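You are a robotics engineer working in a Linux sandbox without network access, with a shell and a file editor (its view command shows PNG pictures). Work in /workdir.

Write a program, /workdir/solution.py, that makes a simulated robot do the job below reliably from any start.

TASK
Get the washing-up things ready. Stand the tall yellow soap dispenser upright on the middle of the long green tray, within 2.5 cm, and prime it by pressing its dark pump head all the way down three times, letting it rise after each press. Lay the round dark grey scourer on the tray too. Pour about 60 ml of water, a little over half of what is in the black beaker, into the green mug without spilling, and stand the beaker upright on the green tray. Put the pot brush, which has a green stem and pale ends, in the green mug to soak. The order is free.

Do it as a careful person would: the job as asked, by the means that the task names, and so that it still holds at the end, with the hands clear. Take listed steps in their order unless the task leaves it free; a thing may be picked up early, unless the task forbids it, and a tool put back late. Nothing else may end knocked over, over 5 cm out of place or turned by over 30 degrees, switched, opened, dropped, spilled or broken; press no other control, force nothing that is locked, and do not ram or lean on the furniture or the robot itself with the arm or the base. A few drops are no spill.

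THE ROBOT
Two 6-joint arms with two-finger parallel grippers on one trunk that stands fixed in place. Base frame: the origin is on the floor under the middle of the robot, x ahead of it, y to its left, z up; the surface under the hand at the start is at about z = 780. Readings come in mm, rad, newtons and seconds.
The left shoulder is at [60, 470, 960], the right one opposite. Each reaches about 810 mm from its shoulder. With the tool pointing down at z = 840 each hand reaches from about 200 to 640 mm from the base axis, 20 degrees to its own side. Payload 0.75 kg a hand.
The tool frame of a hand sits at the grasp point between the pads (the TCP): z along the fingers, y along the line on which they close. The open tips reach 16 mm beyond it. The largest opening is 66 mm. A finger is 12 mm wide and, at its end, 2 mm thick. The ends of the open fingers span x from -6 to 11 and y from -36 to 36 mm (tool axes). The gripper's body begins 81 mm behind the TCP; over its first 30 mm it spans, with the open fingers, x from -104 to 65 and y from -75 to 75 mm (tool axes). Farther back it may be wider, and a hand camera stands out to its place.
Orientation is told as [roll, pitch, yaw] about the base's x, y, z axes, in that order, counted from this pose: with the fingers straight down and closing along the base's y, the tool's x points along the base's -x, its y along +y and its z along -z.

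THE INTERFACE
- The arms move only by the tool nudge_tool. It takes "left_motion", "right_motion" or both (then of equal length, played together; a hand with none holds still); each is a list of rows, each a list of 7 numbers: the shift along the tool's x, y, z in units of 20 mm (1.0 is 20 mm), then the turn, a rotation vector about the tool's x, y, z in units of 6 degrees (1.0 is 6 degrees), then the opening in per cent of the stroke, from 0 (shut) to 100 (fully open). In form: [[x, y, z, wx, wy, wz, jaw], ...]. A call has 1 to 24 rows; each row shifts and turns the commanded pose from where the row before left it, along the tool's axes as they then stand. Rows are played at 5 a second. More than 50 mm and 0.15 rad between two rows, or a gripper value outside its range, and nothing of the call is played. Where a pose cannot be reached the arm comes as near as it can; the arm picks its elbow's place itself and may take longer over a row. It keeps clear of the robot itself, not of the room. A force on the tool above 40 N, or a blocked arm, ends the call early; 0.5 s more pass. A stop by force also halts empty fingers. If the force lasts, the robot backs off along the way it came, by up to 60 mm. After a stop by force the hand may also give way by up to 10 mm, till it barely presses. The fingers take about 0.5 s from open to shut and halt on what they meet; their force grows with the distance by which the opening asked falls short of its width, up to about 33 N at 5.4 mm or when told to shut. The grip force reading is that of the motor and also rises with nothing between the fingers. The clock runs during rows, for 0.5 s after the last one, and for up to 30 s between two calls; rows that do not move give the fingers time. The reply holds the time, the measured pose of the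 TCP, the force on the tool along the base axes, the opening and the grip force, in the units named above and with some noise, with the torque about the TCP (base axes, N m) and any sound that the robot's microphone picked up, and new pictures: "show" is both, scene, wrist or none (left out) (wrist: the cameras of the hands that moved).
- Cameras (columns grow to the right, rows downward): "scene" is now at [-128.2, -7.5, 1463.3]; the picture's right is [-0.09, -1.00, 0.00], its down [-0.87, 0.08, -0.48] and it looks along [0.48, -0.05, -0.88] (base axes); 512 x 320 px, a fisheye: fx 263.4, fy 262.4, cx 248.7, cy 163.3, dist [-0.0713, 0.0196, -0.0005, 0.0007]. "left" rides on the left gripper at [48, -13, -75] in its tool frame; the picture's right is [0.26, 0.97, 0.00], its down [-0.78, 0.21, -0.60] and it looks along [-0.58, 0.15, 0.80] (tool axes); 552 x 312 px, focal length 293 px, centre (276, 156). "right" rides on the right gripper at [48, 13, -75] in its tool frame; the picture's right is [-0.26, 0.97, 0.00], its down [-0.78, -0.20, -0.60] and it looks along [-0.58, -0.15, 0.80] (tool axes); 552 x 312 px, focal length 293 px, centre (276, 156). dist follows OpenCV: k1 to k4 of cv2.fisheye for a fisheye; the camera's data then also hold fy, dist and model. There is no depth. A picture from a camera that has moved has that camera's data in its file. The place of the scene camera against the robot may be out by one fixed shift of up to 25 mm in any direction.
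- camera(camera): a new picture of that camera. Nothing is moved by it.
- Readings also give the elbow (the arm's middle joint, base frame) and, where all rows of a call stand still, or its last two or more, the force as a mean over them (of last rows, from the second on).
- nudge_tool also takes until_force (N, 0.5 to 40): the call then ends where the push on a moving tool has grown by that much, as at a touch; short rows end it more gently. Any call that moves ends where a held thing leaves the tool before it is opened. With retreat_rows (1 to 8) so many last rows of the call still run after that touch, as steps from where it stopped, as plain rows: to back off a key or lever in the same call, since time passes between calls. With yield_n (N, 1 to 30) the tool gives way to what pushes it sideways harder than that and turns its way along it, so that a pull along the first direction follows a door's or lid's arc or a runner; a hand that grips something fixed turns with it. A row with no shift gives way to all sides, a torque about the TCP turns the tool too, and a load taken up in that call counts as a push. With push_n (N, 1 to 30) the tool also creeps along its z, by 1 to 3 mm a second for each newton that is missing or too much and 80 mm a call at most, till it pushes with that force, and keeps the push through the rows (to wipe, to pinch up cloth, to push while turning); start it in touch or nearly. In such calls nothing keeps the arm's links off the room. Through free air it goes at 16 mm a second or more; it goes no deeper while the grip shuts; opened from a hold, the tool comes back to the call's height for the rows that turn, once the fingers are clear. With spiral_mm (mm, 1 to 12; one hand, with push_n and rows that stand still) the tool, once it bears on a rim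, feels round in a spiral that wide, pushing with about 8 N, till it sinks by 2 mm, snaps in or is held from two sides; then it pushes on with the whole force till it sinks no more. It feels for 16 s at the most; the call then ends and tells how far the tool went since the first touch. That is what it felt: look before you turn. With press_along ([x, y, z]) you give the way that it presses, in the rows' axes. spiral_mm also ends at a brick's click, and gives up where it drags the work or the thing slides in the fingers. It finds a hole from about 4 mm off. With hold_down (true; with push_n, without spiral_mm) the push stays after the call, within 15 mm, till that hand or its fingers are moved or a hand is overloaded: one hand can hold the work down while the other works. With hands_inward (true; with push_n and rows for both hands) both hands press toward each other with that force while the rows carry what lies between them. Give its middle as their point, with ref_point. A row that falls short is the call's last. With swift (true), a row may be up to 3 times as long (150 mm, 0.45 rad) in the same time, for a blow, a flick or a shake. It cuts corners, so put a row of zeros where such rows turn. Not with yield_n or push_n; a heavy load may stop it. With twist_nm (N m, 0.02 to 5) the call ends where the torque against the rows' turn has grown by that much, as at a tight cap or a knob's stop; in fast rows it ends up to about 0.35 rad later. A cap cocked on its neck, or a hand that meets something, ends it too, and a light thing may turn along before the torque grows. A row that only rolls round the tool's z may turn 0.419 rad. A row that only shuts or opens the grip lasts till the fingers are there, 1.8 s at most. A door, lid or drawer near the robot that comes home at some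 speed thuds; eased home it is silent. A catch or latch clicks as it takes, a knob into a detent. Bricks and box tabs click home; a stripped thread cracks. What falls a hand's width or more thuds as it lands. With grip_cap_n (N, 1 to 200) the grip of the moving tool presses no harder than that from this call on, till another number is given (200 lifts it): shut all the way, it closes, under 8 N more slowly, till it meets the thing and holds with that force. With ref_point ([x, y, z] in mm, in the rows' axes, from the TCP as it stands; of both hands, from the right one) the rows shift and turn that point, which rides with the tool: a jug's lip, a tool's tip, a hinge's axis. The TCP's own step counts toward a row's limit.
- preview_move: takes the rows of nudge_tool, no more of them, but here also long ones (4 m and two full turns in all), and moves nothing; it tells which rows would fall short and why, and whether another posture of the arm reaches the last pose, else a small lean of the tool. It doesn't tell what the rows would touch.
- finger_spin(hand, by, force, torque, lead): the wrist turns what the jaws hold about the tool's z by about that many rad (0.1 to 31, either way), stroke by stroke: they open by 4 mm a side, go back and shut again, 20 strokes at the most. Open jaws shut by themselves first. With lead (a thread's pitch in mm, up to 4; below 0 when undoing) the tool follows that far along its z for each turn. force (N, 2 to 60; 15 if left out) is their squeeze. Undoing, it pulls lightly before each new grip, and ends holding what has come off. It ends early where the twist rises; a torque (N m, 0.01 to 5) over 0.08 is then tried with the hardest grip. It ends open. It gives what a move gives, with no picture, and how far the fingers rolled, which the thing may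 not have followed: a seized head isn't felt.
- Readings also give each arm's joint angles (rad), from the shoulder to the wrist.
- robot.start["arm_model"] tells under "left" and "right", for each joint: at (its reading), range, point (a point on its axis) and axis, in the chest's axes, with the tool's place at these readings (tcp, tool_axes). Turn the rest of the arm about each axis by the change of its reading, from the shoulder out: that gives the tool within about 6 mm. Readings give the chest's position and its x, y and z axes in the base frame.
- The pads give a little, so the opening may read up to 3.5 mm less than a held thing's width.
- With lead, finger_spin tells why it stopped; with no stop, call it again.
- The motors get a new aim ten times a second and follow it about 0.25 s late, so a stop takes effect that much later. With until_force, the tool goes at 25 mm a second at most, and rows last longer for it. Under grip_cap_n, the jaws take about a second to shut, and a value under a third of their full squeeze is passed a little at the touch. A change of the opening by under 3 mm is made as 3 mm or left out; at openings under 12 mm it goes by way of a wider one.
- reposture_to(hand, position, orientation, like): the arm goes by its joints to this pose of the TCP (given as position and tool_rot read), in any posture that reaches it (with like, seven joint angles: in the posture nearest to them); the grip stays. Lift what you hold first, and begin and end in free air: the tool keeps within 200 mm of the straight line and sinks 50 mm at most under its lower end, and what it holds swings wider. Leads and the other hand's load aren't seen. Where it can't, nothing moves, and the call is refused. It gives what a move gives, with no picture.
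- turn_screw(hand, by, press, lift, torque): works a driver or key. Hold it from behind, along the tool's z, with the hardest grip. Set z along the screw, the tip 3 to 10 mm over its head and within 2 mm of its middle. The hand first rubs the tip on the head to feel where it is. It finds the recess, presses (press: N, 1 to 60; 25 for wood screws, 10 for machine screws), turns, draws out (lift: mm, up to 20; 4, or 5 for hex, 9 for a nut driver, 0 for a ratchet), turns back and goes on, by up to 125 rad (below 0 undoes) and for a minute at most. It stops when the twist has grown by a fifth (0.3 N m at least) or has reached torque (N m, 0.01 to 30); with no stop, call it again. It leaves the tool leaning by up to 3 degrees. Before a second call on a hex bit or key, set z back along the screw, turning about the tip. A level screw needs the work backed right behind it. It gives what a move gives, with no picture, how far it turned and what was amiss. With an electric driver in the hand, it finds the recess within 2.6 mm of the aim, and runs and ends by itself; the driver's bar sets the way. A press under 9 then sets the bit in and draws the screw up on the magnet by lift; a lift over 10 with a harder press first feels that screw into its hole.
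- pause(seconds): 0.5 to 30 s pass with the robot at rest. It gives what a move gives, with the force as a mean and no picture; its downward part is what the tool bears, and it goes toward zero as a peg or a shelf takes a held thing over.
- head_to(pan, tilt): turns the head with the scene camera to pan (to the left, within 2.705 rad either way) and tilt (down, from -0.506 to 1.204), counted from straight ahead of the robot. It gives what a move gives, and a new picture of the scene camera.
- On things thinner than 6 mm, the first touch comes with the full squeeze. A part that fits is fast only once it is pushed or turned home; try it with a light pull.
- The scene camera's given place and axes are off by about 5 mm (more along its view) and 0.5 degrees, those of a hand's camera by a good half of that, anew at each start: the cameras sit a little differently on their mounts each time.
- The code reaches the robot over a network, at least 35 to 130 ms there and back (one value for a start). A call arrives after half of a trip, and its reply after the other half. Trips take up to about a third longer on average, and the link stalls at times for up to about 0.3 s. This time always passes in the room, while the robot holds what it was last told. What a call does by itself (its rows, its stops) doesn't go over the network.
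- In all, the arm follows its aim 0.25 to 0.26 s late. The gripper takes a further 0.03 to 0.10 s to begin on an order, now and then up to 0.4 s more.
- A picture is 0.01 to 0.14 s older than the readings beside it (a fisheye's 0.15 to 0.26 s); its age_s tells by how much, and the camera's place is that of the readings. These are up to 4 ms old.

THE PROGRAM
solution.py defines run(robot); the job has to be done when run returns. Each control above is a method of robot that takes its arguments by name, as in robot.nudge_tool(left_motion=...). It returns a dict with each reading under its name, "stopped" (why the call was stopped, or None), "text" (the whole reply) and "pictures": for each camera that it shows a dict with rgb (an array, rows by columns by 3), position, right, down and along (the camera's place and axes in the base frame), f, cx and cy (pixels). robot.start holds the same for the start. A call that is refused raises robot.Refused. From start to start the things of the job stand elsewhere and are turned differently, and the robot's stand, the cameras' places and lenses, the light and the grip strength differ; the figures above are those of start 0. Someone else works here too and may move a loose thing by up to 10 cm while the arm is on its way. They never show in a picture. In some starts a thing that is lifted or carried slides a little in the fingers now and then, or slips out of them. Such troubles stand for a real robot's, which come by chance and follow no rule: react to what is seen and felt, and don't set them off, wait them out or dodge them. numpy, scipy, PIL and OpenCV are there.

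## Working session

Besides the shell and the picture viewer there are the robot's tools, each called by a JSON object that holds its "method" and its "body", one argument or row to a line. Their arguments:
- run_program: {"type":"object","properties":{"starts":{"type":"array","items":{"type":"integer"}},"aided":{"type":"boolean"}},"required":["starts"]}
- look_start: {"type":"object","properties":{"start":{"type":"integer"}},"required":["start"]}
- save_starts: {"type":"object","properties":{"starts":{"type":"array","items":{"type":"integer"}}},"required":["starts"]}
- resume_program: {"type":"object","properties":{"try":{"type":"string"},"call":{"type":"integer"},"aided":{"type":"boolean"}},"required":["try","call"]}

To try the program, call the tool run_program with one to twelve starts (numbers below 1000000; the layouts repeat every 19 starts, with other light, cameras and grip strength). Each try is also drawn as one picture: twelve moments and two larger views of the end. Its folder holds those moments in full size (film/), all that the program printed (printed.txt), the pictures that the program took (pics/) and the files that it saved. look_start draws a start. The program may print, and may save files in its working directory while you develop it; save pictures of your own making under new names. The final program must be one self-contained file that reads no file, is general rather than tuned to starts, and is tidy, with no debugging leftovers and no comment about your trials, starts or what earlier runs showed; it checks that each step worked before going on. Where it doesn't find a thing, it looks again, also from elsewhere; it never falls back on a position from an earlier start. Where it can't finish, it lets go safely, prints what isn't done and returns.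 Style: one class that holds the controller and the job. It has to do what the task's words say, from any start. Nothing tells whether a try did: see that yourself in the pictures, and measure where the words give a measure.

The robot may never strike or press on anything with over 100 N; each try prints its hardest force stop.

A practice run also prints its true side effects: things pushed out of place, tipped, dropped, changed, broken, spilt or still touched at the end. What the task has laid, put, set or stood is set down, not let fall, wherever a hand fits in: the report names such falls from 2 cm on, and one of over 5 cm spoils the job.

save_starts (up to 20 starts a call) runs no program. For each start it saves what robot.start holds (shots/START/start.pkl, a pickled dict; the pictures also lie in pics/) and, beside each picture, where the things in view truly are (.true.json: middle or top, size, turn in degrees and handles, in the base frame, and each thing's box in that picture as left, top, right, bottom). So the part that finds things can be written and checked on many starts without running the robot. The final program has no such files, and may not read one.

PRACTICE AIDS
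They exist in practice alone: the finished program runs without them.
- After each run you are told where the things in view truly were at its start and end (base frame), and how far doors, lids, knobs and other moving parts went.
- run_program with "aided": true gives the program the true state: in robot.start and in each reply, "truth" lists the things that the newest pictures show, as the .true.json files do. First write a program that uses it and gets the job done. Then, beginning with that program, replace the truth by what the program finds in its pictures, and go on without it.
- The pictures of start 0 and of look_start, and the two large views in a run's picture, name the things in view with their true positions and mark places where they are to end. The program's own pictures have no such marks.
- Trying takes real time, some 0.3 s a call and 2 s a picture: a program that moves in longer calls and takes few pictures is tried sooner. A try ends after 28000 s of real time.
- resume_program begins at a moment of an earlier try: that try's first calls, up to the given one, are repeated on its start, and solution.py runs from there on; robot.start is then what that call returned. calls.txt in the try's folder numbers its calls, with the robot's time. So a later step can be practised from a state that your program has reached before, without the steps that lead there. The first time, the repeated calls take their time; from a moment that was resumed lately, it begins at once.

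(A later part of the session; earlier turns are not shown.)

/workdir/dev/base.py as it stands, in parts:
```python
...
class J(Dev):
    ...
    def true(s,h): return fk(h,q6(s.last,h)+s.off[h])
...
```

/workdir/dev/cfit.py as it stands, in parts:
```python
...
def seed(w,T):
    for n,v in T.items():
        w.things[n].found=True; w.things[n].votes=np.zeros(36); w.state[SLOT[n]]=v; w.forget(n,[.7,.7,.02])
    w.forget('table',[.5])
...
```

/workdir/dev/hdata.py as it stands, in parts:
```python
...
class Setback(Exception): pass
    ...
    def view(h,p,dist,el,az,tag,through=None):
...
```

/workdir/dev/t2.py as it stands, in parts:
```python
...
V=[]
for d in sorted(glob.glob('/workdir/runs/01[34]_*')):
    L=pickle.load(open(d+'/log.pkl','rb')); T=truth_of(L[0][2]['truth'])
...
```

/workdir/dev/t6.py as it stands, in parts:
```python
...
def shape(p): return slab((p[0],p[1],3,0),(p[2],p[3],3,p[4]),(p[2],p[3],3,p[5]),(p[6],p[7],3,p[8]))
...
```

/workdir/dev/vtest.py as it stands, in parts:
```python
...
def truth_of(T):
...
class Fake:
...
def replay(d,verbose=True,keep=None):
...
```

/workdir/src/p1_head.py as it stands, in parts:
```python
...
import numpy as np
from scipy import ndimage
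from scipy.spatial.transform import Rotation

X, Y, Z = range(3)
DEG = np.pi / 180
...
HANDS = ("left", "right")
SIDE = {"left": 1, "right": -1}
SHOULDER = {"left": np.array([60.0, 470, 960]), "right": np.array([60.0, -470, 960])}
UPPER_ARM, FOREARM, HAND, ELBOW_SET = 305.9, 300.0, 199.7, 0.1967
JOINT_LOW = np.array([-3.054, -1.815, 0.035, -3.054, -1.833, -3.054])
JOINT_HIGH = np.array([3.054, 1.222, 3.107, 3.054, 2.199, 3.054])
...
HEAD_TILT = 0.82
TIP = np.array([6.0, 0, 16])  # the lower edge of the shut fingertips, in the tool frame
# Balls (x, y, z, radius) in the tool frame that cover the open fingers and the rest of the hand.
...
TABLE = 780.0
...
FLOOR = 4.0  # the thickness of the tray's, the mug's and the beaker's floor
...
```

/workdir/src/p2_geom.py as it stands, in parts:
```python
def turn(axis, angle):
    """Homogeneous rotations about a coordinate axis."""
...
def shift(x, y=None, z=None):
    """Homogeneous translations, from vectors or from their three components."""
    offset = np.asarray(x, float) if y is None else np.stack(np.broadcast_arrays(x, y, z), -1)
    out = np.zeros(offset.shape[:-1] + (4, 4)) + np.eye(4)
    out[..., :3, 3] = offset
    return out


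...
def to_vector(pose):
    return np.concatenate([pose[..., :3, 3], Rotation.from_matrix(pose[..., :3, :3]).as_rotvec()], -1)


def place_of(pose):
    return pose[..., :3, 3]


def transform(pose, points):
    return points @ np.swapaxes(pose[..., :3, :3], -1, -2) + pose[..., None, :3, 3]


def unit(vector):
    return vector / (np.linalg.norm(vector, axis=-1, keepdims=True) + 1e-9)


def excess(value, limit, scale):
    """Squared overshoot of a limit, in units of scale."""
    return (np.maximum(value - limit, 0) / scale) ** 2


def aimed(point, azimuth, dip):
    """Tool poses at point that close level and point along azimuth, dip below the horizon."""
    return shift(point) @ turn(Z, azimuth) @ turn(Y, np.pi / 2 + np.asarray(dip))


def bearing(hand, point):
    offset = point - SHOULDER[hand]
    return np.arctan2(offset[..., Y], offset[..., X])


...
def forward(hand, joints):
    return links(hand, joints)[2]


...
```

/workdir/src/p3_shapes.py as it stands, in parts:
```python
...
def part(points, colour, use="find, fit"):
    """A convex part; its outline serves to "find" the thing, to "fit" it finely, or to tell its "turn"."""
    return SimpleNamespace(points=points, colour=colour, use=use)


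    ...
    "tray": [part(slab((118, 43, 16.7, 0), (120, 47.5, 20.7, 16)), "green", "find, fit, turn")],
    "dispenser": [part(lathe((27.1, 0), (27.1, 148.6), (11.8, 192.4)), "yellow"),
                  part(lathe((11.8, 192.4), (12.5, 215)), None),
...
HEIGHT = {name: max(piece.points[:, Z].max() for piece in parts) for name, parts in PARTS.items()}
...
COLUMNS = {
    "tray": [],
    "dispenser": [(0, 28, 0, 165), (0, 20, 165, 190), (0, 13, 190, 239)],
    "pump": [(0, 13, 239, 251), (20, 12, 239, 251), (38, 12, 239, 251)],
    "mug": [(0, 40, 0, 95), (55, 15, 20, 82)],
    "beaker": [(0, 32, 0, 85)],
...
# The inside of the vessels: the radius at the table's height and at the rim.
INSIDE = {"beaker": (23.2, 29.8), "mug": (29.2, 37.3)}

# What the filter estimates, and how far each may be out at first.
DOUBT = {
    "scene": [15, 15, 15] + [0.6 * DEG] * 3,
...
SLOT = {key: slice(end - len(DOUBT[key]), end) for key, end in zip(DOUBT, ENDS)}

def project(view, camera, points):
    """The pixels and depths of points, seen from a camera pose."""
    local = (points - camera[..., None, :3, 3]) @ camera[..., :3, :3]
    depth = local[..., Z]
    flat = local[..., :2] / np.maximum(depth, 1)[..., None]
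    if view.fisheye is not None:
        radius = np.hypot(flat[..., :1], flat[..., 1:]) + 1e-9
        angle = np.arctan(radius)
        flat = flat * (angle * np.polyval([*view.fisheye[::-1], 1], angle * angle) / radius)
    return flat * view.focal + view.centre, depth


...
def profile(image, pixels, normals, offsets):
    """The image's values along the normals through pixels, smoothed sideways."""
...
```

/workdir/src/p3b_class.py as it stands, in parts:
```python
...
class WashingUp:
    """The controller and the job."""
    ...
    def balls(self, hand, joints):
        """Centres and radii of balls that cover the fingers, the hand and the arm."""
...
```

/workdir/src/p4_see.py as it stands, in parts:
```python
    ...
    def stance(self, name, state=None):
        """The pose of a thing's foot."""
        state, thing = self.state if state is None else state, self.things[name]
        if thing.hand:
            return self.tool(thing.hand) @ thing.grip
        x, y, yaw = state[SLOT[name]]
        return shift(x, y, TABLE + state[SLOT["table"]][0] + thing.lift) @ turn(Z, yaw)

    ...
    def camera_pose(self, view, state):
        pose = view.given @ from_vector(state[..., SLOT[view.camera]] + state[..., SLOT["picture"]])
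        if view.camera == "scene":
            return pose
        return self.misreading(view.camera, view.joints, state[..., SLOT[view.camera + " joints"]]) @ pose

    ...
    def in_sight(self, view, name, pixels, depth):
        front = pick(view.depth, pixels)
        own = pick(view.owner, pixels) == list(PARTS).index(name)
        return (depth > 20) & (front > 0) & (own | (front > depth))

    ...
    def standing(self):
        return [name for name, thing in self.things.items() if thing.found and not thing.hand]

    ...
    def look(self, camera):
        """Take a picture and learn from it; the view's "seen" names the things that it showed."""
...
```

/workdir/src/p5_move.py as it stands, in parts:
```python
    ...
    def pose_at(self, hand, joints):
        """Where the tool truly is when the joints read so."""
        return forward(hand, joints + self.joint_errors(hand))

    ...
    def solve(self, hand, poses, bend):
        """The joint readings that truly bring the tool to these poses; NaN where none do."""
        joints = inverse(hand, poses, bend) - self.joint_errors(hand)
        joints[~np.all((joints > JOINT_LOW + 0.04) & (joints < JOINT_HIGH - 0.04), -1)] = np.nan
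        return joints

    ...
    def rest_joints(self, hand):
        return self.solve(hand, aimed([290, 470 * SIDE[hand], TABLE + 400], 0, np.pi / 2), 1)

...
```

View /workdir/m0.png

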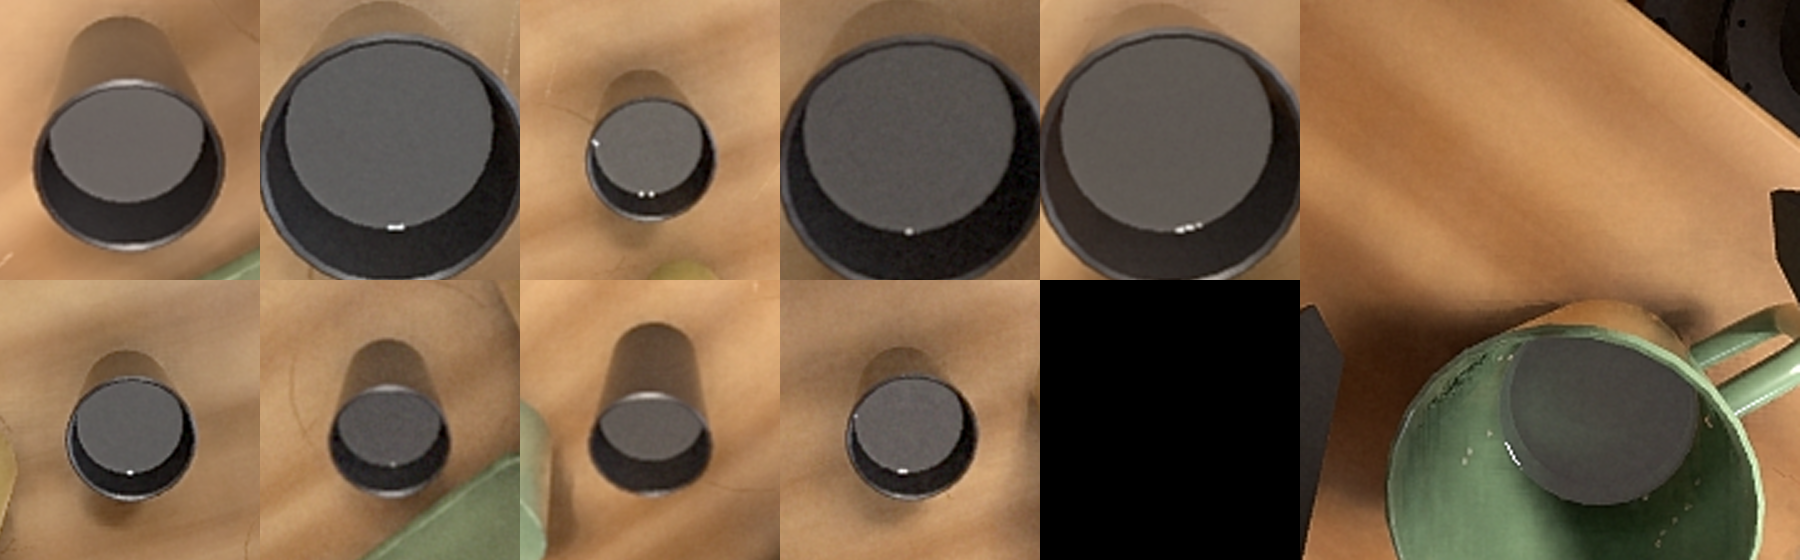

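```bash
cd /workdir; export OMP_NUM_THREADS=1 OPENBLAS_NUM_THREADS=1; python - <<'E'
p='src/p3_shapes.py'; s=open(p).read()
s=s.replace('''INSIDE = {"beaker": (23.2, 29.8), "mug": (29.2, 37.3)}
''','''INSIDE = {"beaker": (23.2, 29.8), "mug": (29.2, 37.3)}
# How the water differs from a vessel's wall in (redness, greenness, lightness).
WATER_SHADE = {"beaker": (0, 0, 1), "mug": (0.5, -1, 0)}
''')
s=s.replace('''def project(view''','''def inner_radius(vessel, height):
    return np.interp(height, (0, HEIGHT[vessel]), INSIDE[vessel])


def volume(vessel, level):
    """The water in an upright vessel, in ml."""
    low, high = inner_radius(vessel, FLOOR), inner_radius(vessel, level)
    return np.pi * (level - FLOOR) * (low * low + low * high + high * high) / 3000


def project(view''')
open(p,'w').write(s)
p='src/p4_see.py'; s=open(p).read()
s+='''
    def water_in(self, view, vessel):
        """The ml of water that a picture shows in a vessel, or None if the water's edge is not clear."""
        camera = np.linalg.inv(self.stance(vessel)) @ self.camera_pose(view, self.state)
        eye, rim = place_of(camera), HEIGHT[vessel]
        angles = np.arctan2(-eye[Y], -eye[X]) + np.linspace(-1, 1, 31)
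        ring = np.column_stack([np.cos(angles), np.sin(angles), 0 * angles])
        shade = view.shades @ np.float32(WATER_SHADE[vessel])
        levels, steps = np.arange(FLOOR, rim - 10, 0.25), []
        for level in levels:
            points = ring * inner_radius(vessel, level) + [0, 0, level]
            pixels, depth = project(view, camera, points)
            through = points + (eye - points) * (rim - level) / (eye[Z] - level)
            visible = self.in_sight(view, vessel, pixels, depth) & (np.hypot(*through.T[:2]) < INSIDE[vessel][1] - 3)
            across = profile(shade, pixels, unit(project(view, camera, points + ring)[0] - pixels), np.array([-1, 1]))
            steps.append(np.clip(across[:, 0] - across[:, 1], -0.2, 0.8)[visible].sum() / max(visible.sum(), 15))
        steps = np.array(steps)
        peak = (steps > 0.7 * steps.max()) & (np.abs(levels - levels[steps.argmax()]) < 6)
        if steps.max() < 0.1:
            return None
        return volume(vessel, np.average(levels[peak], weights=steps[peak] - 0.7 * steps.max()))
'''
open(p,'w').write(s)
E
cat > dev/t7.py <<'E'
from vtest import *
for d in sorted(glob.glob('/workdir/runs/01[34]_*')):
    K=[]; import io,contextlib
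    with contextlib.redirect_stdout(io.StringIO()): w,_=replay(d,False,K)
    o=[]
    for _,v,st,T,tag in K:
        w.state=st; e=w.camera_pose(v,st)[:3,3]-w.stance('beaker')[:3,3]-[0,0,85]
        if 'beaker' in v.seen and (v.camera!='scene' or tag=='scene'):
            ml=w.water_in(v,'beaker'); o.append(f'{v.camera[0]}{np.linalg.norm(e):.0f}@{np.arcsin(unit(e)[2])/DEG:.0f}:'+('-' if ml is None else f'{ml:.1f}'))
        if tag=='level' and v.camera=='right': o.append(f"mug {w.water_in(v,'mug')}"[:8])
    print(d[-7:],*o)
E
python dev/t7.py
```

```text
_start0 s836@48:118.6 l415@57:117.1 l368@57:115.7 l244@62:114.8 r475@44:113.7 r525@34:111.4 r278@38:114.7 mug None r525@21:125.5
start11 s793@50:116.6 l375@70:119.6 l325@72:116.5 l171@69:111.2 r480@36:- mug None
start13 s837@47:118.8 l371@71:119.3 l366@68:117.8 l354@71:118.5 r341@25:- mug None
start15 s808@50:116.4 l389@61:- l341@65:116.6 l169@68:113.5 r455@38:116.0 r228@41:115.5 mug None r392@28:114.0
start18 s758@55:117.7 l369@64:117.0 l169@69:113.1 r422@50:114.8 mug None
_start2 s843@47:116.1 l389@66:117.7 l378@64:115.2 l357@71:118.1 r596@30:- r367@28:- mug None
_start5 s816@49:119.3 l416@58:116.5 l383@63:116.1 l381@62:116.7 r505@35:114.0 r331@31:- mug None r390@30:-
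_start7 s766@54:119.8 l419@56:117.0 l400@53:115.7 l379@54:115.6 r484@37:114.6 r235@45:113.4 mug None
_start8 s841@48:118.1 l380@67:117.5 l370@67:116.6 l355@71:116.6 r335@22:120.6 mug None
```

```bash
cd /workdir
python - <<'E'
p='src/p3_shapes.py'; s=open(p).read()
s=s.replace('''    "dispenser": [(0, 28, 0, 165), (0, 20, 165, 190), (0, 13, 190, 239)],
    "pump": [(0, 13, 239, 251), (20, 12, 239, 251), (38, 12, 239, 251)],
''','''    "dispenser": [(0, 28, 0, 165), (0, 20, 165, 190), (0, 13, 190, 251), (20, 12, 239, 251), (38, 12, 239, 251)],
''')
s=s.replace('''INSIDE = {"beaker": (23.2, 29.8)''','''INSIDE = {"beaker": (22.8, 29.4)''')
s=s.replace('''# What the filter estimates''','''# How things are held: the height of the fingers' aim and how far the TCP stays short of it,
# the dips of the tool that will do, and the opening that is then read.
GRASPS = {
    "dispenser": SimpleNamespace(height=202, short=-2, dips=np.array([0, 7, 14, 21]) * DEG, width=22.3),
    "beaker": SimpleNamespace(height=42, short=0, dips=np.array([26, 33, 40, 47, 54]) * DEG, width=53.5),
    "brush": SimpleNamespace(height=110, short=3, dips=np.array([35, 50, 65, 80]) * DEG, width=14.9),
    "scourer": SimpleNamespace(height=14, short=8, dips=np.array([32, 40, 48, 58, 70, 82]) * DEG, width=53.0),
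}
AZIMUTHS = np.arange(-72, 73, 12) * DEG  # of the tool, counted from the line from the shoulder
STAND_OFF = 65.0
LIFT = 45.0
TRAY_HALF = np.array([120, 47.5])
TRAY_END = 77.0  # from the tray's middle to the places of the beaker and the scourer
PORTION = 60.0
PUMP_TRAVEL = 14.0
PRESSES = 3

# What the filter estimates''')
s=s.replace('''def project(view''','''def brim_tilt(millilitres):
    """The tilt at which the beaker holds just so much."""
    tilts = np.linspace(90, 0, 46)[:, None] * DEG
    heights = np.linspace(FLOOR, HEIGHT["beaker"], 81)
    radii = inner_radius("beaker", heights)
    shore = np.clip((radii[-1] - (heights[-1] - heights) / np.tan(tilts + 1e-6)) / radii, -1, 1)
    wet = radii ** 2 * (np.arccos(shore) - shore * np.sqrt(1 - shore ** 2))
    return np.interp(millilitres, wet.mean(1) * np.ptp(heights) / 1000, tilts[:, 0])


def pouring(mug, heading, tilt, gap):
    """Poses of the beaker, tipped toward heading, with its lip over the mug and its wall gap above the rim."""
    slope = 85.6 * DEG - tilt
    height = np.minimum(42 * np.tan(slope), HEIGHT["beaker"] * np.sin(slope)) + gap / np.maximum(np.cos(slope), 0.5)
    return (shift(mug) @ shift(0, 0, HEIGHT["mug"] + height) @ turn(Z, heading) @ turn(Y, tilt)
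            @ shift(-31, 0, -HEIGHT["beaker"]))


def holds_on(name):
    """Tool poses on a thing, one for each dip, in a frame at its foot whose x is the tool's azimuth."""
    grasp = GRASPS[name]
    return aimed([0, 0, grasp.height], 0, grasp.dips) @ shift(0, 0, -grasp.short)


def beyond_rim(tray, points):
    """How far outside the tray's rim points lie, seen from above; negative inside."""
    over = np.abs(transform(np.linalg.inv(tray), points)[..., :2]) - TRAY_HALF
    return np.linalg.norm(np.maximum(over, 0), axis=-1) + np.minimum(over.max(-1), 0)


def nearness(gap):
    """A cost that sets in as a gap narrows, and rises steeply once it is gone."""
    return excess(-gap, -25, 25) + excess(-gap, 0, 4)


def project(view''')
open(p,'w').write(s)
E
cat > src/p6_plan.py <<'E'

    # Planning

    def layout(self):
        """The stance of each thing that stands somewhere known."""
        return {name: self.stance(name) for name in self.standing()}

    def held_by(self, hand):
        return next((name for name, thing in self.things.items() if thing.hand == hand), None)

    def clutter_gap(self, points):
        """How far points are from whatever else the pictures have shown on the table."""
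        if self.room is None:
            relief = self.relief.reshape(len(RELIEF_GRID[X]), -1, 1)
            self.room = ndimage.distance_transform_edt(np.arange(1, 40) * RELIEF_STEP >= relief) * RELIEF_STEP
        cells = (points - [RELIEF_GRID[X][0], RELIEF_GRID[Y][0], TABLE]) / RELIEF_STEP
        inside = np.clip(cells, 0, np.subtract(self.room.shape, 1))
        nearest = tuple(np.moveaxis(inside.round().astype(int), -1, 0))
        return self.room[nearest] + RELIEF_STEP * np.linalg.norm(cells - inside, axis=-1)

    def crowding(self, centres, reaches, layout):
        """The cost of balls (..., count, 3) that come near the things of a layout."""
        cost = np.zeros(centres.shape[:-2])
        for name, stance in layout.items():
            x, y, z = np.moveaxis(transform(np.linalg.inv(stance), centres), -1, 0)
            gaps = [np.hypot(np.maximum(np.hypot(x - middle, y) - radius, 0), z - np.clip(z, bottom, top))
                    for middle, radius, bottom, top in COLUMNS[name]]
            if name == "tray":
                gaps = [np.hypot(beyond_rim(stance, centres), np.maximum(z - HEIGHT[name], 0)) + 5]
            cost += nearness((np.min(gaps, 0) - reaches).min(-1)) * (0.4 if name == "tray" else 1)
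        return cost

    def risk(self, hand, joints, layout, slack=0.0, load=False):
        """The cost of postures by how near the arm, and with load what it holds, comes to anything."""
        centres, radii = self.balls(hand, joints)
        reaches = 1.4 * radii + 4 + slack
        name = load and self.held_by(hand)
        if name:
            body = np.array([(x, 0, z, radius) for x, radius, bottom, top in COLUMNS[name]
                             for z in np.arange(bottom + min(0.6 * radius, (top - bottom) / 2), top, radius)])
            centres = np.concatenate([centres, transform(self.pose_at(hand, joints) @ self.things[name].grip, body[:, :3])], -2)
            radii, reaches = np.r_[radii, body[:, 3]], np.r_[reaches, body[:, 3] + 4 + slack]
        floor = centres[..., Z] - TABLE - self.state[SLOT["table"]] - 1.25 * radii - slack
        clutter = (self.clutter_gap(centres) - reaches).min(-1)
        others, other_radii = (part[::3] for part in self.balls(OTHER[hand], self.joints(OTHER[hand])))
        apart = np.linalg.norm(centres[..., ::3, None, :] - others, axis=-1) - other_radii - radii[::3, None] - 90
        return (self.crowding(centres, reaches, layout) + excess(-floor.min(-1), 0, 3) + excess(-clutter, -5, 12)
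                + nearness(apart.min((-2, -1))))

    def rate(self, hand, poses, layout):
        """Rate options that are each a run of tool poses (hold, option, step), for both bends of the wrist."""
        joints = np.concatenate([self.solve(hand, poses, bend) for bend in (1, -1)], 1)
        possible = ~np.isnan(joints).any((2, 3))
        runs, cost = joints[possible], np.full(possible.shape, np.inf)
        if len(runs):
            strain = (excess(-runs[..., 2], -0.8, 0.25) + excess(-np.abs(runs[..., 4]), -0.42, 0.13)
                      + excess(np.maximum(runs - JOINT_HIGH, JOINT_LOW - runs).max(-1), -0.2, 0.1))
            jumps = excess(np.abs(np.diff(runs, axis=1)).max(-1), 0.6, 0.3).sum(1)
            cost[possible] = (self.risk(hand, runs, layout) + strain).max(1) + jumps
        return SimpleNamespace(cost=cost, joints=np.nan_to_num(joints), poses=np.tile(poses, (1, 2, 1, 1, 1)))

    def stops_at(self, hand, name, holds, point, layout, azimuths=None):
        """Ways to have a thing stand at a point in the hand: lifted, standing, and with the hand drawn back."""
        azimuths = bearing(hand, point) + AZIMUTHS if azimuths is None else azimuths
        poses = shift(point) @ turn(Z, azimuths) @ holds[:, None]
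        in_mug = name == "brush" and np.linalg.norm(point - place_of(layout["mug"])) < 25
        runs = np.stack([shift(0, 0, HEIGHT["mug"] + 25 if in_mug else LIFT) @ poses, poses,
                         poses @ shift(0, 0, -STAND_OFF)], 2)
        stops = self.rate(hand, runs, {other: layout[other] for other in layout
                                       if other != name and not (in_mug and other == "mug")})
        stops.cost += 0.3 * (1 - np.cos(np.tile(azimuths, 2) - bearing(hand, point)))
        return stops

    def stops_to_pour(self, hand, holds, layout):
        """Ways to tip the beaker over the mug: forward, or more or less to one side."""
        mug = place_of(layout["mug"])
        azimuths, sides = (grid.ravel() for grid in np.meshgrid(bearing(hand, mug) + AZIMUTHS, POUR_SIDES))
        runs = (pouring(mug, (azimuths + sides)[:, None], np.array([0, 30, 52, 73]) * DEG, POUR_GAP)
                @ turn(Z, -sides)[:, None] @ holds[:, None, None])
        stops = self.rate(hand, runs, {name: layout[name] for name in layout if name != "beaker"})
        stops.cost += np.tile(sides / (60 * DEG), 2) ** 2
        stops.headings, stops.sides = np.tile(azimuths + sides, 2), np.tile(sides, 2)
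        return stops

    def choose(self, chain, joints=None):
        """The best first of some stops that follow each other with one hold: (cost, hold, option)."""
        def change(before, after):
            return 0.4 * (before[..., 3] - after[..., 3]) ** 2 + 2.0 * (before[..., 4] * after[..., 4] < 0)

        cost = chain[-1].cost
        for stops, later in zip(chain[-2::-1], chain[::-1]):
            cost = stops.cost + (change(stops.joints[:, :, None, 0], later.joints[:, None, :, 0]) + cost[:, None]).min(2)
        if joints is not None:
            cost = cost + change(joints, chain[0].joints[:, :, 0])
        return cost.min(), *np.unravel_index(cost.argmin(), cost.shape)

    def plan_move(self, name, goal, layout, pour=False):
        """The best hand and grasp to bring a thing to a goal, by way of the mug if it is to be poured."""
        plans = []
        for hand in HANDS:
            holds, stance = holds_on(name), layout[name]
            along_bar = np.arctan2(stance[Y, X], stance[X, X]) + np.array([0, np.pi]) if name == "brush" else None
            chain = [self.stops_at(hand, name, holds, place_of(stance), layout, along_bar),
                     self.stops_at(hand, name, holds, goal, layout)]
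            if pour and np.isfinite(self.choose(chain)[0]):
                chain.insert(1, self.stops_to_pour(hand, holds, layout))
            cost, hold, option = self.choose(chain)
            plans.append(SimpleNamespace(cost=cost, name=name, hand=hand, pour=pour, origin=place_of(stance),
                                         grasp=chain[0].poses[hold, option, 1], ready=chain[0].joints[hold, option, 2]))
        return min(plans, key=lambda plan: plan.cost)

    def plan_press(self, layout):
        """The best hand and pose to set shut fingertips on the pump head."""
        stance, plans = layout["dispenser"], []
        head = transform(stance, np.array([[3, 0, HEIGHT["dispenser"]]]))[0]
        dips = np.arange(15, 61, 9)[:, None] * DEG
        for hand in HANDS:
            azimuths = bearing(hand, head) + AZIMUTHS
            poses = aimed(head, azimuths, dips) @ shift(-TIP)
            stops = self.rate(hand, shift(0, 0, [35, -30]) @ poses[:, :, None],
                              {name: layout[name] for name in layout if name != "dispenser"})
            over_nozzle = np.maximum(-np.cos(azimuths - np.arctan2(stance[Y, X], stance[X, X])), 0)
            stops.cost += np.tile(excess(-dips, -40 * DEG, 20 * DEG) * (1 + over_nozzle), 2)
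            cost, dip, option = self.choose([stops])
            plans.append(SimpleNamespace(cost=cost, hand=hand, ready=stops.joints[dip, option, 0], origin=place_of(stance),
                                         touch=poses[dip, option % len(azimuths)]))
        return min(plans, key=lambda plan: plan.cost)

    def free_spots(self, name, layout):
        """Points on the bare table where a thing can stand with room around it."""
        spots = np.array([(x, y, place_of(layout["tray"])[Z]) for x in range(300, 561, 50) for y in range(-300, 301, 50)])
        others = {other: layout[other] for other in layout if other != name}
        roomy = self.crowding(spots[:, None] + [0, 0, 10], 65, others) < 0.5
        return spots[roomy & (self.clutter_gap(spots) > 55) & (beyond_rim(layout["tray"], spots) > 50)]

    def viewpoint(self, hand, point, distance, elevation):
        """The best posture from which the hand's camera sees a point between the fingertips: (cost, joints)."""
        eye = EYE * [1, SIDE[hand], 1]
        ray = unit([0, 0, TIP[Z]] - eye)
        stretch, drop, swing = (grid.ravel() for grid in np.meshgrid(
            [1, 1.2, 1.45, 1.75], np.arange(-8, 25, 8) * DEG, np.arange(-45, 46, 15) * DEG))
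        poses = (aimed(point, bearing(hand, point) + swing, elevation - drop + np.arctan2(-ray[X], ray[Z]))
                 @ shift(-eye - distance * stretch[:, None] * ray))
        layout = self.layout()
        stops = self.rate(hand, poses[None, :, None], layout)
        sight = point + np.linspace(0.1, 1, 10)[:, None] * (transform(poses, eye[None]) - point)
        hiding = {name: stance for name, stance in layout.items()
                  if name != "tray" and np.linalg.norm((place_of(stance) - point)[:2]) > 30}
        stops.cost += np.tile(np.minimum(self.crowding(sight, 15, hiding), 5) + 2 * (stretch - 1)
                              + (drop / (13 * DEG)) ** 2 + (swing / (50 * DEG)) ** 2, 2)
        cost, _, option = self.choose([stops], self.joints(hand))
        return cost, stops.joints[0, option, 0]

    def route(self, hand, goal):
        """The safest short joint path to a goal, by a net of waypoints; what is held stays upright."""
        ends, name = np.array([self.joints(hand), goal]), self.held_by(hand)
        first, last = self.pose_at(hand, ends)
        random = np.random.default_rng(int(self.readings["t"]))
        shares = np.r_[np.zeros(11), np.ones(11), random.uniform(0.1, 0.9, 24)]
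        offsets = np.column_stack([random.normal(0, 55, (len(shares), 2)), random.uniform(0, 240, len(shares))])
        offsets[:4] = offsets[11:15] = np.outer([35, 75, 125, 190], [0, 0, 1])
        poses = shift(place_of(first) + shares[:, None] * place_of(last - first) + offsets)
        swing = to_vector(last @ np.linalg.inv(first))[3:]
        poses[:, :3, :3] = Rotation.from_rotvec(shares[:, None] * swing).as_matrix() @ first[:3, :3]
        options = np.stack([self.solve(hand, poses, bend) for bend in (1, -1)], 1)
        gaps = np.nan_to_num(np.abs(options - (ends[0] + shares[:, None] * (goal - ends[0]))[:, None]).max(2), nan=9)
        nodes = np.vstack([ends, self.rest_joints(hand), options[np.arange(len(shares)), gaps.argmin(1)][gaps.min(1) < 9]])
        starts, stops = np.triu_indices(len(nodes), 1)
        places = place_of(forward(hand, nodes))
        lengths = np.maximum(np.linalg.norm(places[stops] - places[starts], axis=1),
                             150 * np.abs(nodes[stops] - nodes[starts]).max(1))
        counts = (lengths / 28).astype(int) + 1
        edge = np.repeat(np.arange(len(counts)), counts)
        along = (np.arange(len(edge)) - np.repeat(np.cumsum(counts) - counts, counts) + 0.5) / counts[edge]
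        samples = nodes[starts[edge]] + along[:, None] * (nodes[stops] - nodes[starts])[edge]
        cost = 0.3 + self.risk(hand, samples, self.layout(), slack=10, load=True) + excess(-samples[:, 2], -0.6, 0.2)
        if name:
            upright = (self.pose_at(hand, samples) @ self.things[name].grip)[:, Z, Z]
            cost += excess(np.arccos(np.minimum(upright, 1)), 3 * DEG, 4 * DEG)
        net = np.zeros((len(nodes), len(nodes)))
        net[starts, stops] = 0.1 + np.bincount(edge, cost) * lengths / counts / 100
        before = csgraph.dijkstra(net, directed=False, indices=1, return_predecessors=True)[1]
        order = [0]
        while order[-1] != 1:
            order.append(before[order[-1]])
        return nodes[order[1:]]

    def goal_of(self, name, layout, side):
        """Where a thing's foot belongs; side (+1, -1) tells at which end of the tray the beaker stands."""
        if name == "brush":
            return place_of(layout["mug"]) + [0, 0, FLOOR]
        along = layout["tray"][:3, X] * np.sign(layout["tray"][Y, X])
        return place_of(layout["tray"]) + [0, 0, FLOOR] + along * side * TRAY_END * {"beaker": 1, "scourer": -1}.get(name, 0)

    def plan_order(self, todo, layout, side, known):
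        """The cost of moving all these things in the best order, and the plan for the first of them."""
        if todo and todo not in known:
            ways = []
            for name in sorted(todo):
                if name != "brush" or not self.must_pour() or "beaker" not in todo:
                    goal = self.goal_of(name, layout, side)
                    plan = self.plan_move(name, goal, layout, name == "beaker" and self.must_pour())
                    later = self.plan_order(todo - {name}, {**layout, name: shift(goal)}, side, known)[0]
                    ways.append((min(plan.cost, 2 * HOPELESS) + later + 0.01 * len(todo) * min(plan.cost, 99), plan))
            known[todo] = min(ways, key=lambda way: way[0])
        return known.get(todo, (0, None))
E
python - <<'E'
p='/workdir/src/p1_head.py'; s=open(p).read()
s=s.replace('from scipy import ndimage\n','from scipy import ndimage\nfrom scipy.sparse import csgraph\n')
s=s.replace('SIDE = {"left": 1, "right": -1}\n','SIDE = {"left": 1, "right": -1}\nOTHER = {"left": "right", "right": "left"}\n')
s=s.replace('TIP = np.array','EYE = np.array([48.0, -13, -75])  # the left hand\'s camera, in the tool frame\nTIP = np.array')
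open(p,'w').write(s)
p='/workdir/src/p3_shapes.py'; s=open(p).read()
s=s.replace('PORTION = 60.0\n','''HOPELESS = 20.0  # the cost from which a plan is not tried
PORTION = 60.0
POUR_GAP = 11.0
POUR_SIDES = np.arange(-75, 76, 25) * DEG
''')
open(p,'w').write(s)
E
cat > dev/ptest.py <<'E'
from cfit import *
from multiprocessing import Pool
def world(s,T=None):
    st=pickle.load(open(f'/workdir/shots/{s}/start.pkl','rb'))
    if T is None:
        T={}
        for c in('scene','left','right'): T.update(truth_of(json.load(open(f'/workdir/shots/{s}/pics/000_{c}.true.json'))['things']))
    r=Fake(st); r.reply=st; w=WashingUp(r); seed(w,T); w.hunt=lambda *a:(0,0,None); w.vote_on_turn=lambda *a:0
    for c in('scene','left','right'): w.look(c)
    w.state[:]=0; seed(w,T); w.readings=dict(st)
    for h in HANDS: w.readings[h+'_joint angles']=np.insert(w.rest_joints(h),2,0)
    w.must_pour=lambda: True
    return w
def one(s):
    w=world(s); t=time.time(); todo=frozenset(GRASPS); L=w.layout()
    K={sd:{} for sd in(1,-1)}; C={sd:w.plan_order(todo,L,sd,K[sd])[0] for sd in(1,-1)}; sd=min(C,key=C.get); o=f'{s} {C[1]:.0f}/{C[-1]:.0f} {time.time()-t:.0f}s'
    while todo:
        p=K[sd][todo][1]; g=p.grasp; o+=f' | {p.name[:3]} {p.hand[0]} {p.cost:.1f} d{np.arcsin(-g[2,2])/DEG:.0f} a{(np.arctan2(g[1,2],g[0,2])-bearing(p.hand,g[:3,3]))/DEG:.0f}'
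        L={**L,p.name:shift(w.goal_of(p.name,L,sd))}; todo=todo-{p.name}
    p=w.plan_press(L); return o+f' | press {p.hand[0]} {p.cost:.1f} d{np.arcsin(-p.touch[2,2])/DEG:.0f}'
if __name__=='__main__':
    print([round(brim_tilt(v)/DEG,1) for v in (112,81,52)])
    for o in Pool(2).map(one,range(19)): print(o)
E
export OMP_NUM_THREADS=1 OPENBLAS_NUM_THREADS=1; time python dev/ptest.py
```

```text
[np.float64(41.4), np.float64(54.3), np.float64(63.1)]
0 1/4 1s | sco r 0.4 d58 a24 | dis l 0.0 d-0 a0 | bea l 0.4 d26 a-48 | bru r 0.0 d80 a15 | press l 0.1 d33
1 1/43 1s | bea l 0.3 d26 a36 | dis l 0.0 d-0 a0 | bru r 0.0 d65 a-2 | sco r 0.7 d32 a49 | press l 0.1 d33
2 1/5 1s | sco r 0.2 d70 a12 | dis l 0.0 d-0 a0 | bea l 0.3 d40 a-60 | bru r 0.1 d65 a-49 | press r 0.0 d42
3 2/43 1s | bea l 0.2 d40 a48 | bru r 0.0 d65 a20 | sco r 1.5 d32 a-49 | dis l 0.0 d-0 a0 | press l 0.1 d33
4 3/43 1s | bea l 0.7 d40 a48 | dis l 0.0 d-0 a12 | bru r 0.2 d35 a-56 | sco r 2.0 d32 a24 | press l 0.1 d33
5 1/2 1s | sco r 0.2 d70 a12 | dis l 0.0 d-0 a0 | bea l 0.7 d47 a-36 | bru r 0.0 d80 a-15 | press r 0.1 d42
6 2/43 1s | bea l 1.1 d33 a48 | bru r 0.2 d35 a-59 | sco r 0.2 d70 a0 | dis l 0.0 d-0 a-12 | press r 0.1 d33
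7 1/1 1s | bea r 0.6 d26 a-72 | bru r 0.1 d80 a54 | sco r 0.2 d82 a0 | dis r 0.0 d-0 a0 | press r 0.0 d42
8 2/2 1s | sco l 1.4 d48 a0 | dis l 0.0 d7 a-12 | bea l 0.3 d40 a-48 | bru r 0.3 d35 a90 | press l 0.0 d42
9 2/46 1s | sco r 1.3 d40 a-73 | dis l 0.0 d-0 a0 | bea l 0.2 d40 a-48 | bru r 0.0 d65 a15 | press l 0.0 d42
10 1/8 1s | sco r 0.4 d58 a36 | dis r 0.0 d-0 a0 | bea l 0.7 d40 a-48 | bru l 0.1 d35 a25 | press r 0.1 d33
11 5/42 1s | dis l 0.5 d-0 a24 | bea l 3.7 d26 a-60 | bru r 0.0 d80 a-21 | sco r 0.5 d40 a49 | press r 0.1 d33
12 4/84 1s | bea l 0.8 d47 a72 | bru r 0.3 d50 a79 | sco r 3.1 d40 a-73 | dis l 0.0 d-0 a0 | press l 0.2 d33
13 1/2 1s | sco r 0.2 d70 a0 | dis l 0.0 d-0 a0 | bea l 0.3 d33 a-48 | bru r 0.2 d35 a74 | press l 0.1 d33
14 2/2 1s | sco r 0.6 d58 a36 | dis l 0.0 d-0 a12 | bea l 0.9 d26 a-48 | bru r 0.0 d80 a16 | press r 0.1 d33
15 1/43 1s | bea l 0.6 d54 a-36 | bru l 0.0 d50 a-11 | sco r 0.7 d48 a36 | dis l 0.0 d-0 a-0 | press l 0.1 d33
16 1/42 1s | bea l 0.2 d54 a36 | bru r 0.3 d65 a-76 | sco r 0.2 d70 a-24 | dis l 0.0 d-0 a-0 | press l 0.0 d42
17 2/41 1s | bea l 0.8 d40 a48 | bru r 0.3 d80 a85 | sco r 0.6 d40 a61 | dis l 0.0 d-0 a0 | press l 0.1 d33
18 2/42 1s | dis l 0.0 d-0 a0 | bea l 0.7 d47 a-36 | bru r 0.1 d65 a38 | sco r 0.7 d40 a61 | press l 0.1 d33
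real	0m22.014s
user	0m40.588s
sys	0m1.422s
```

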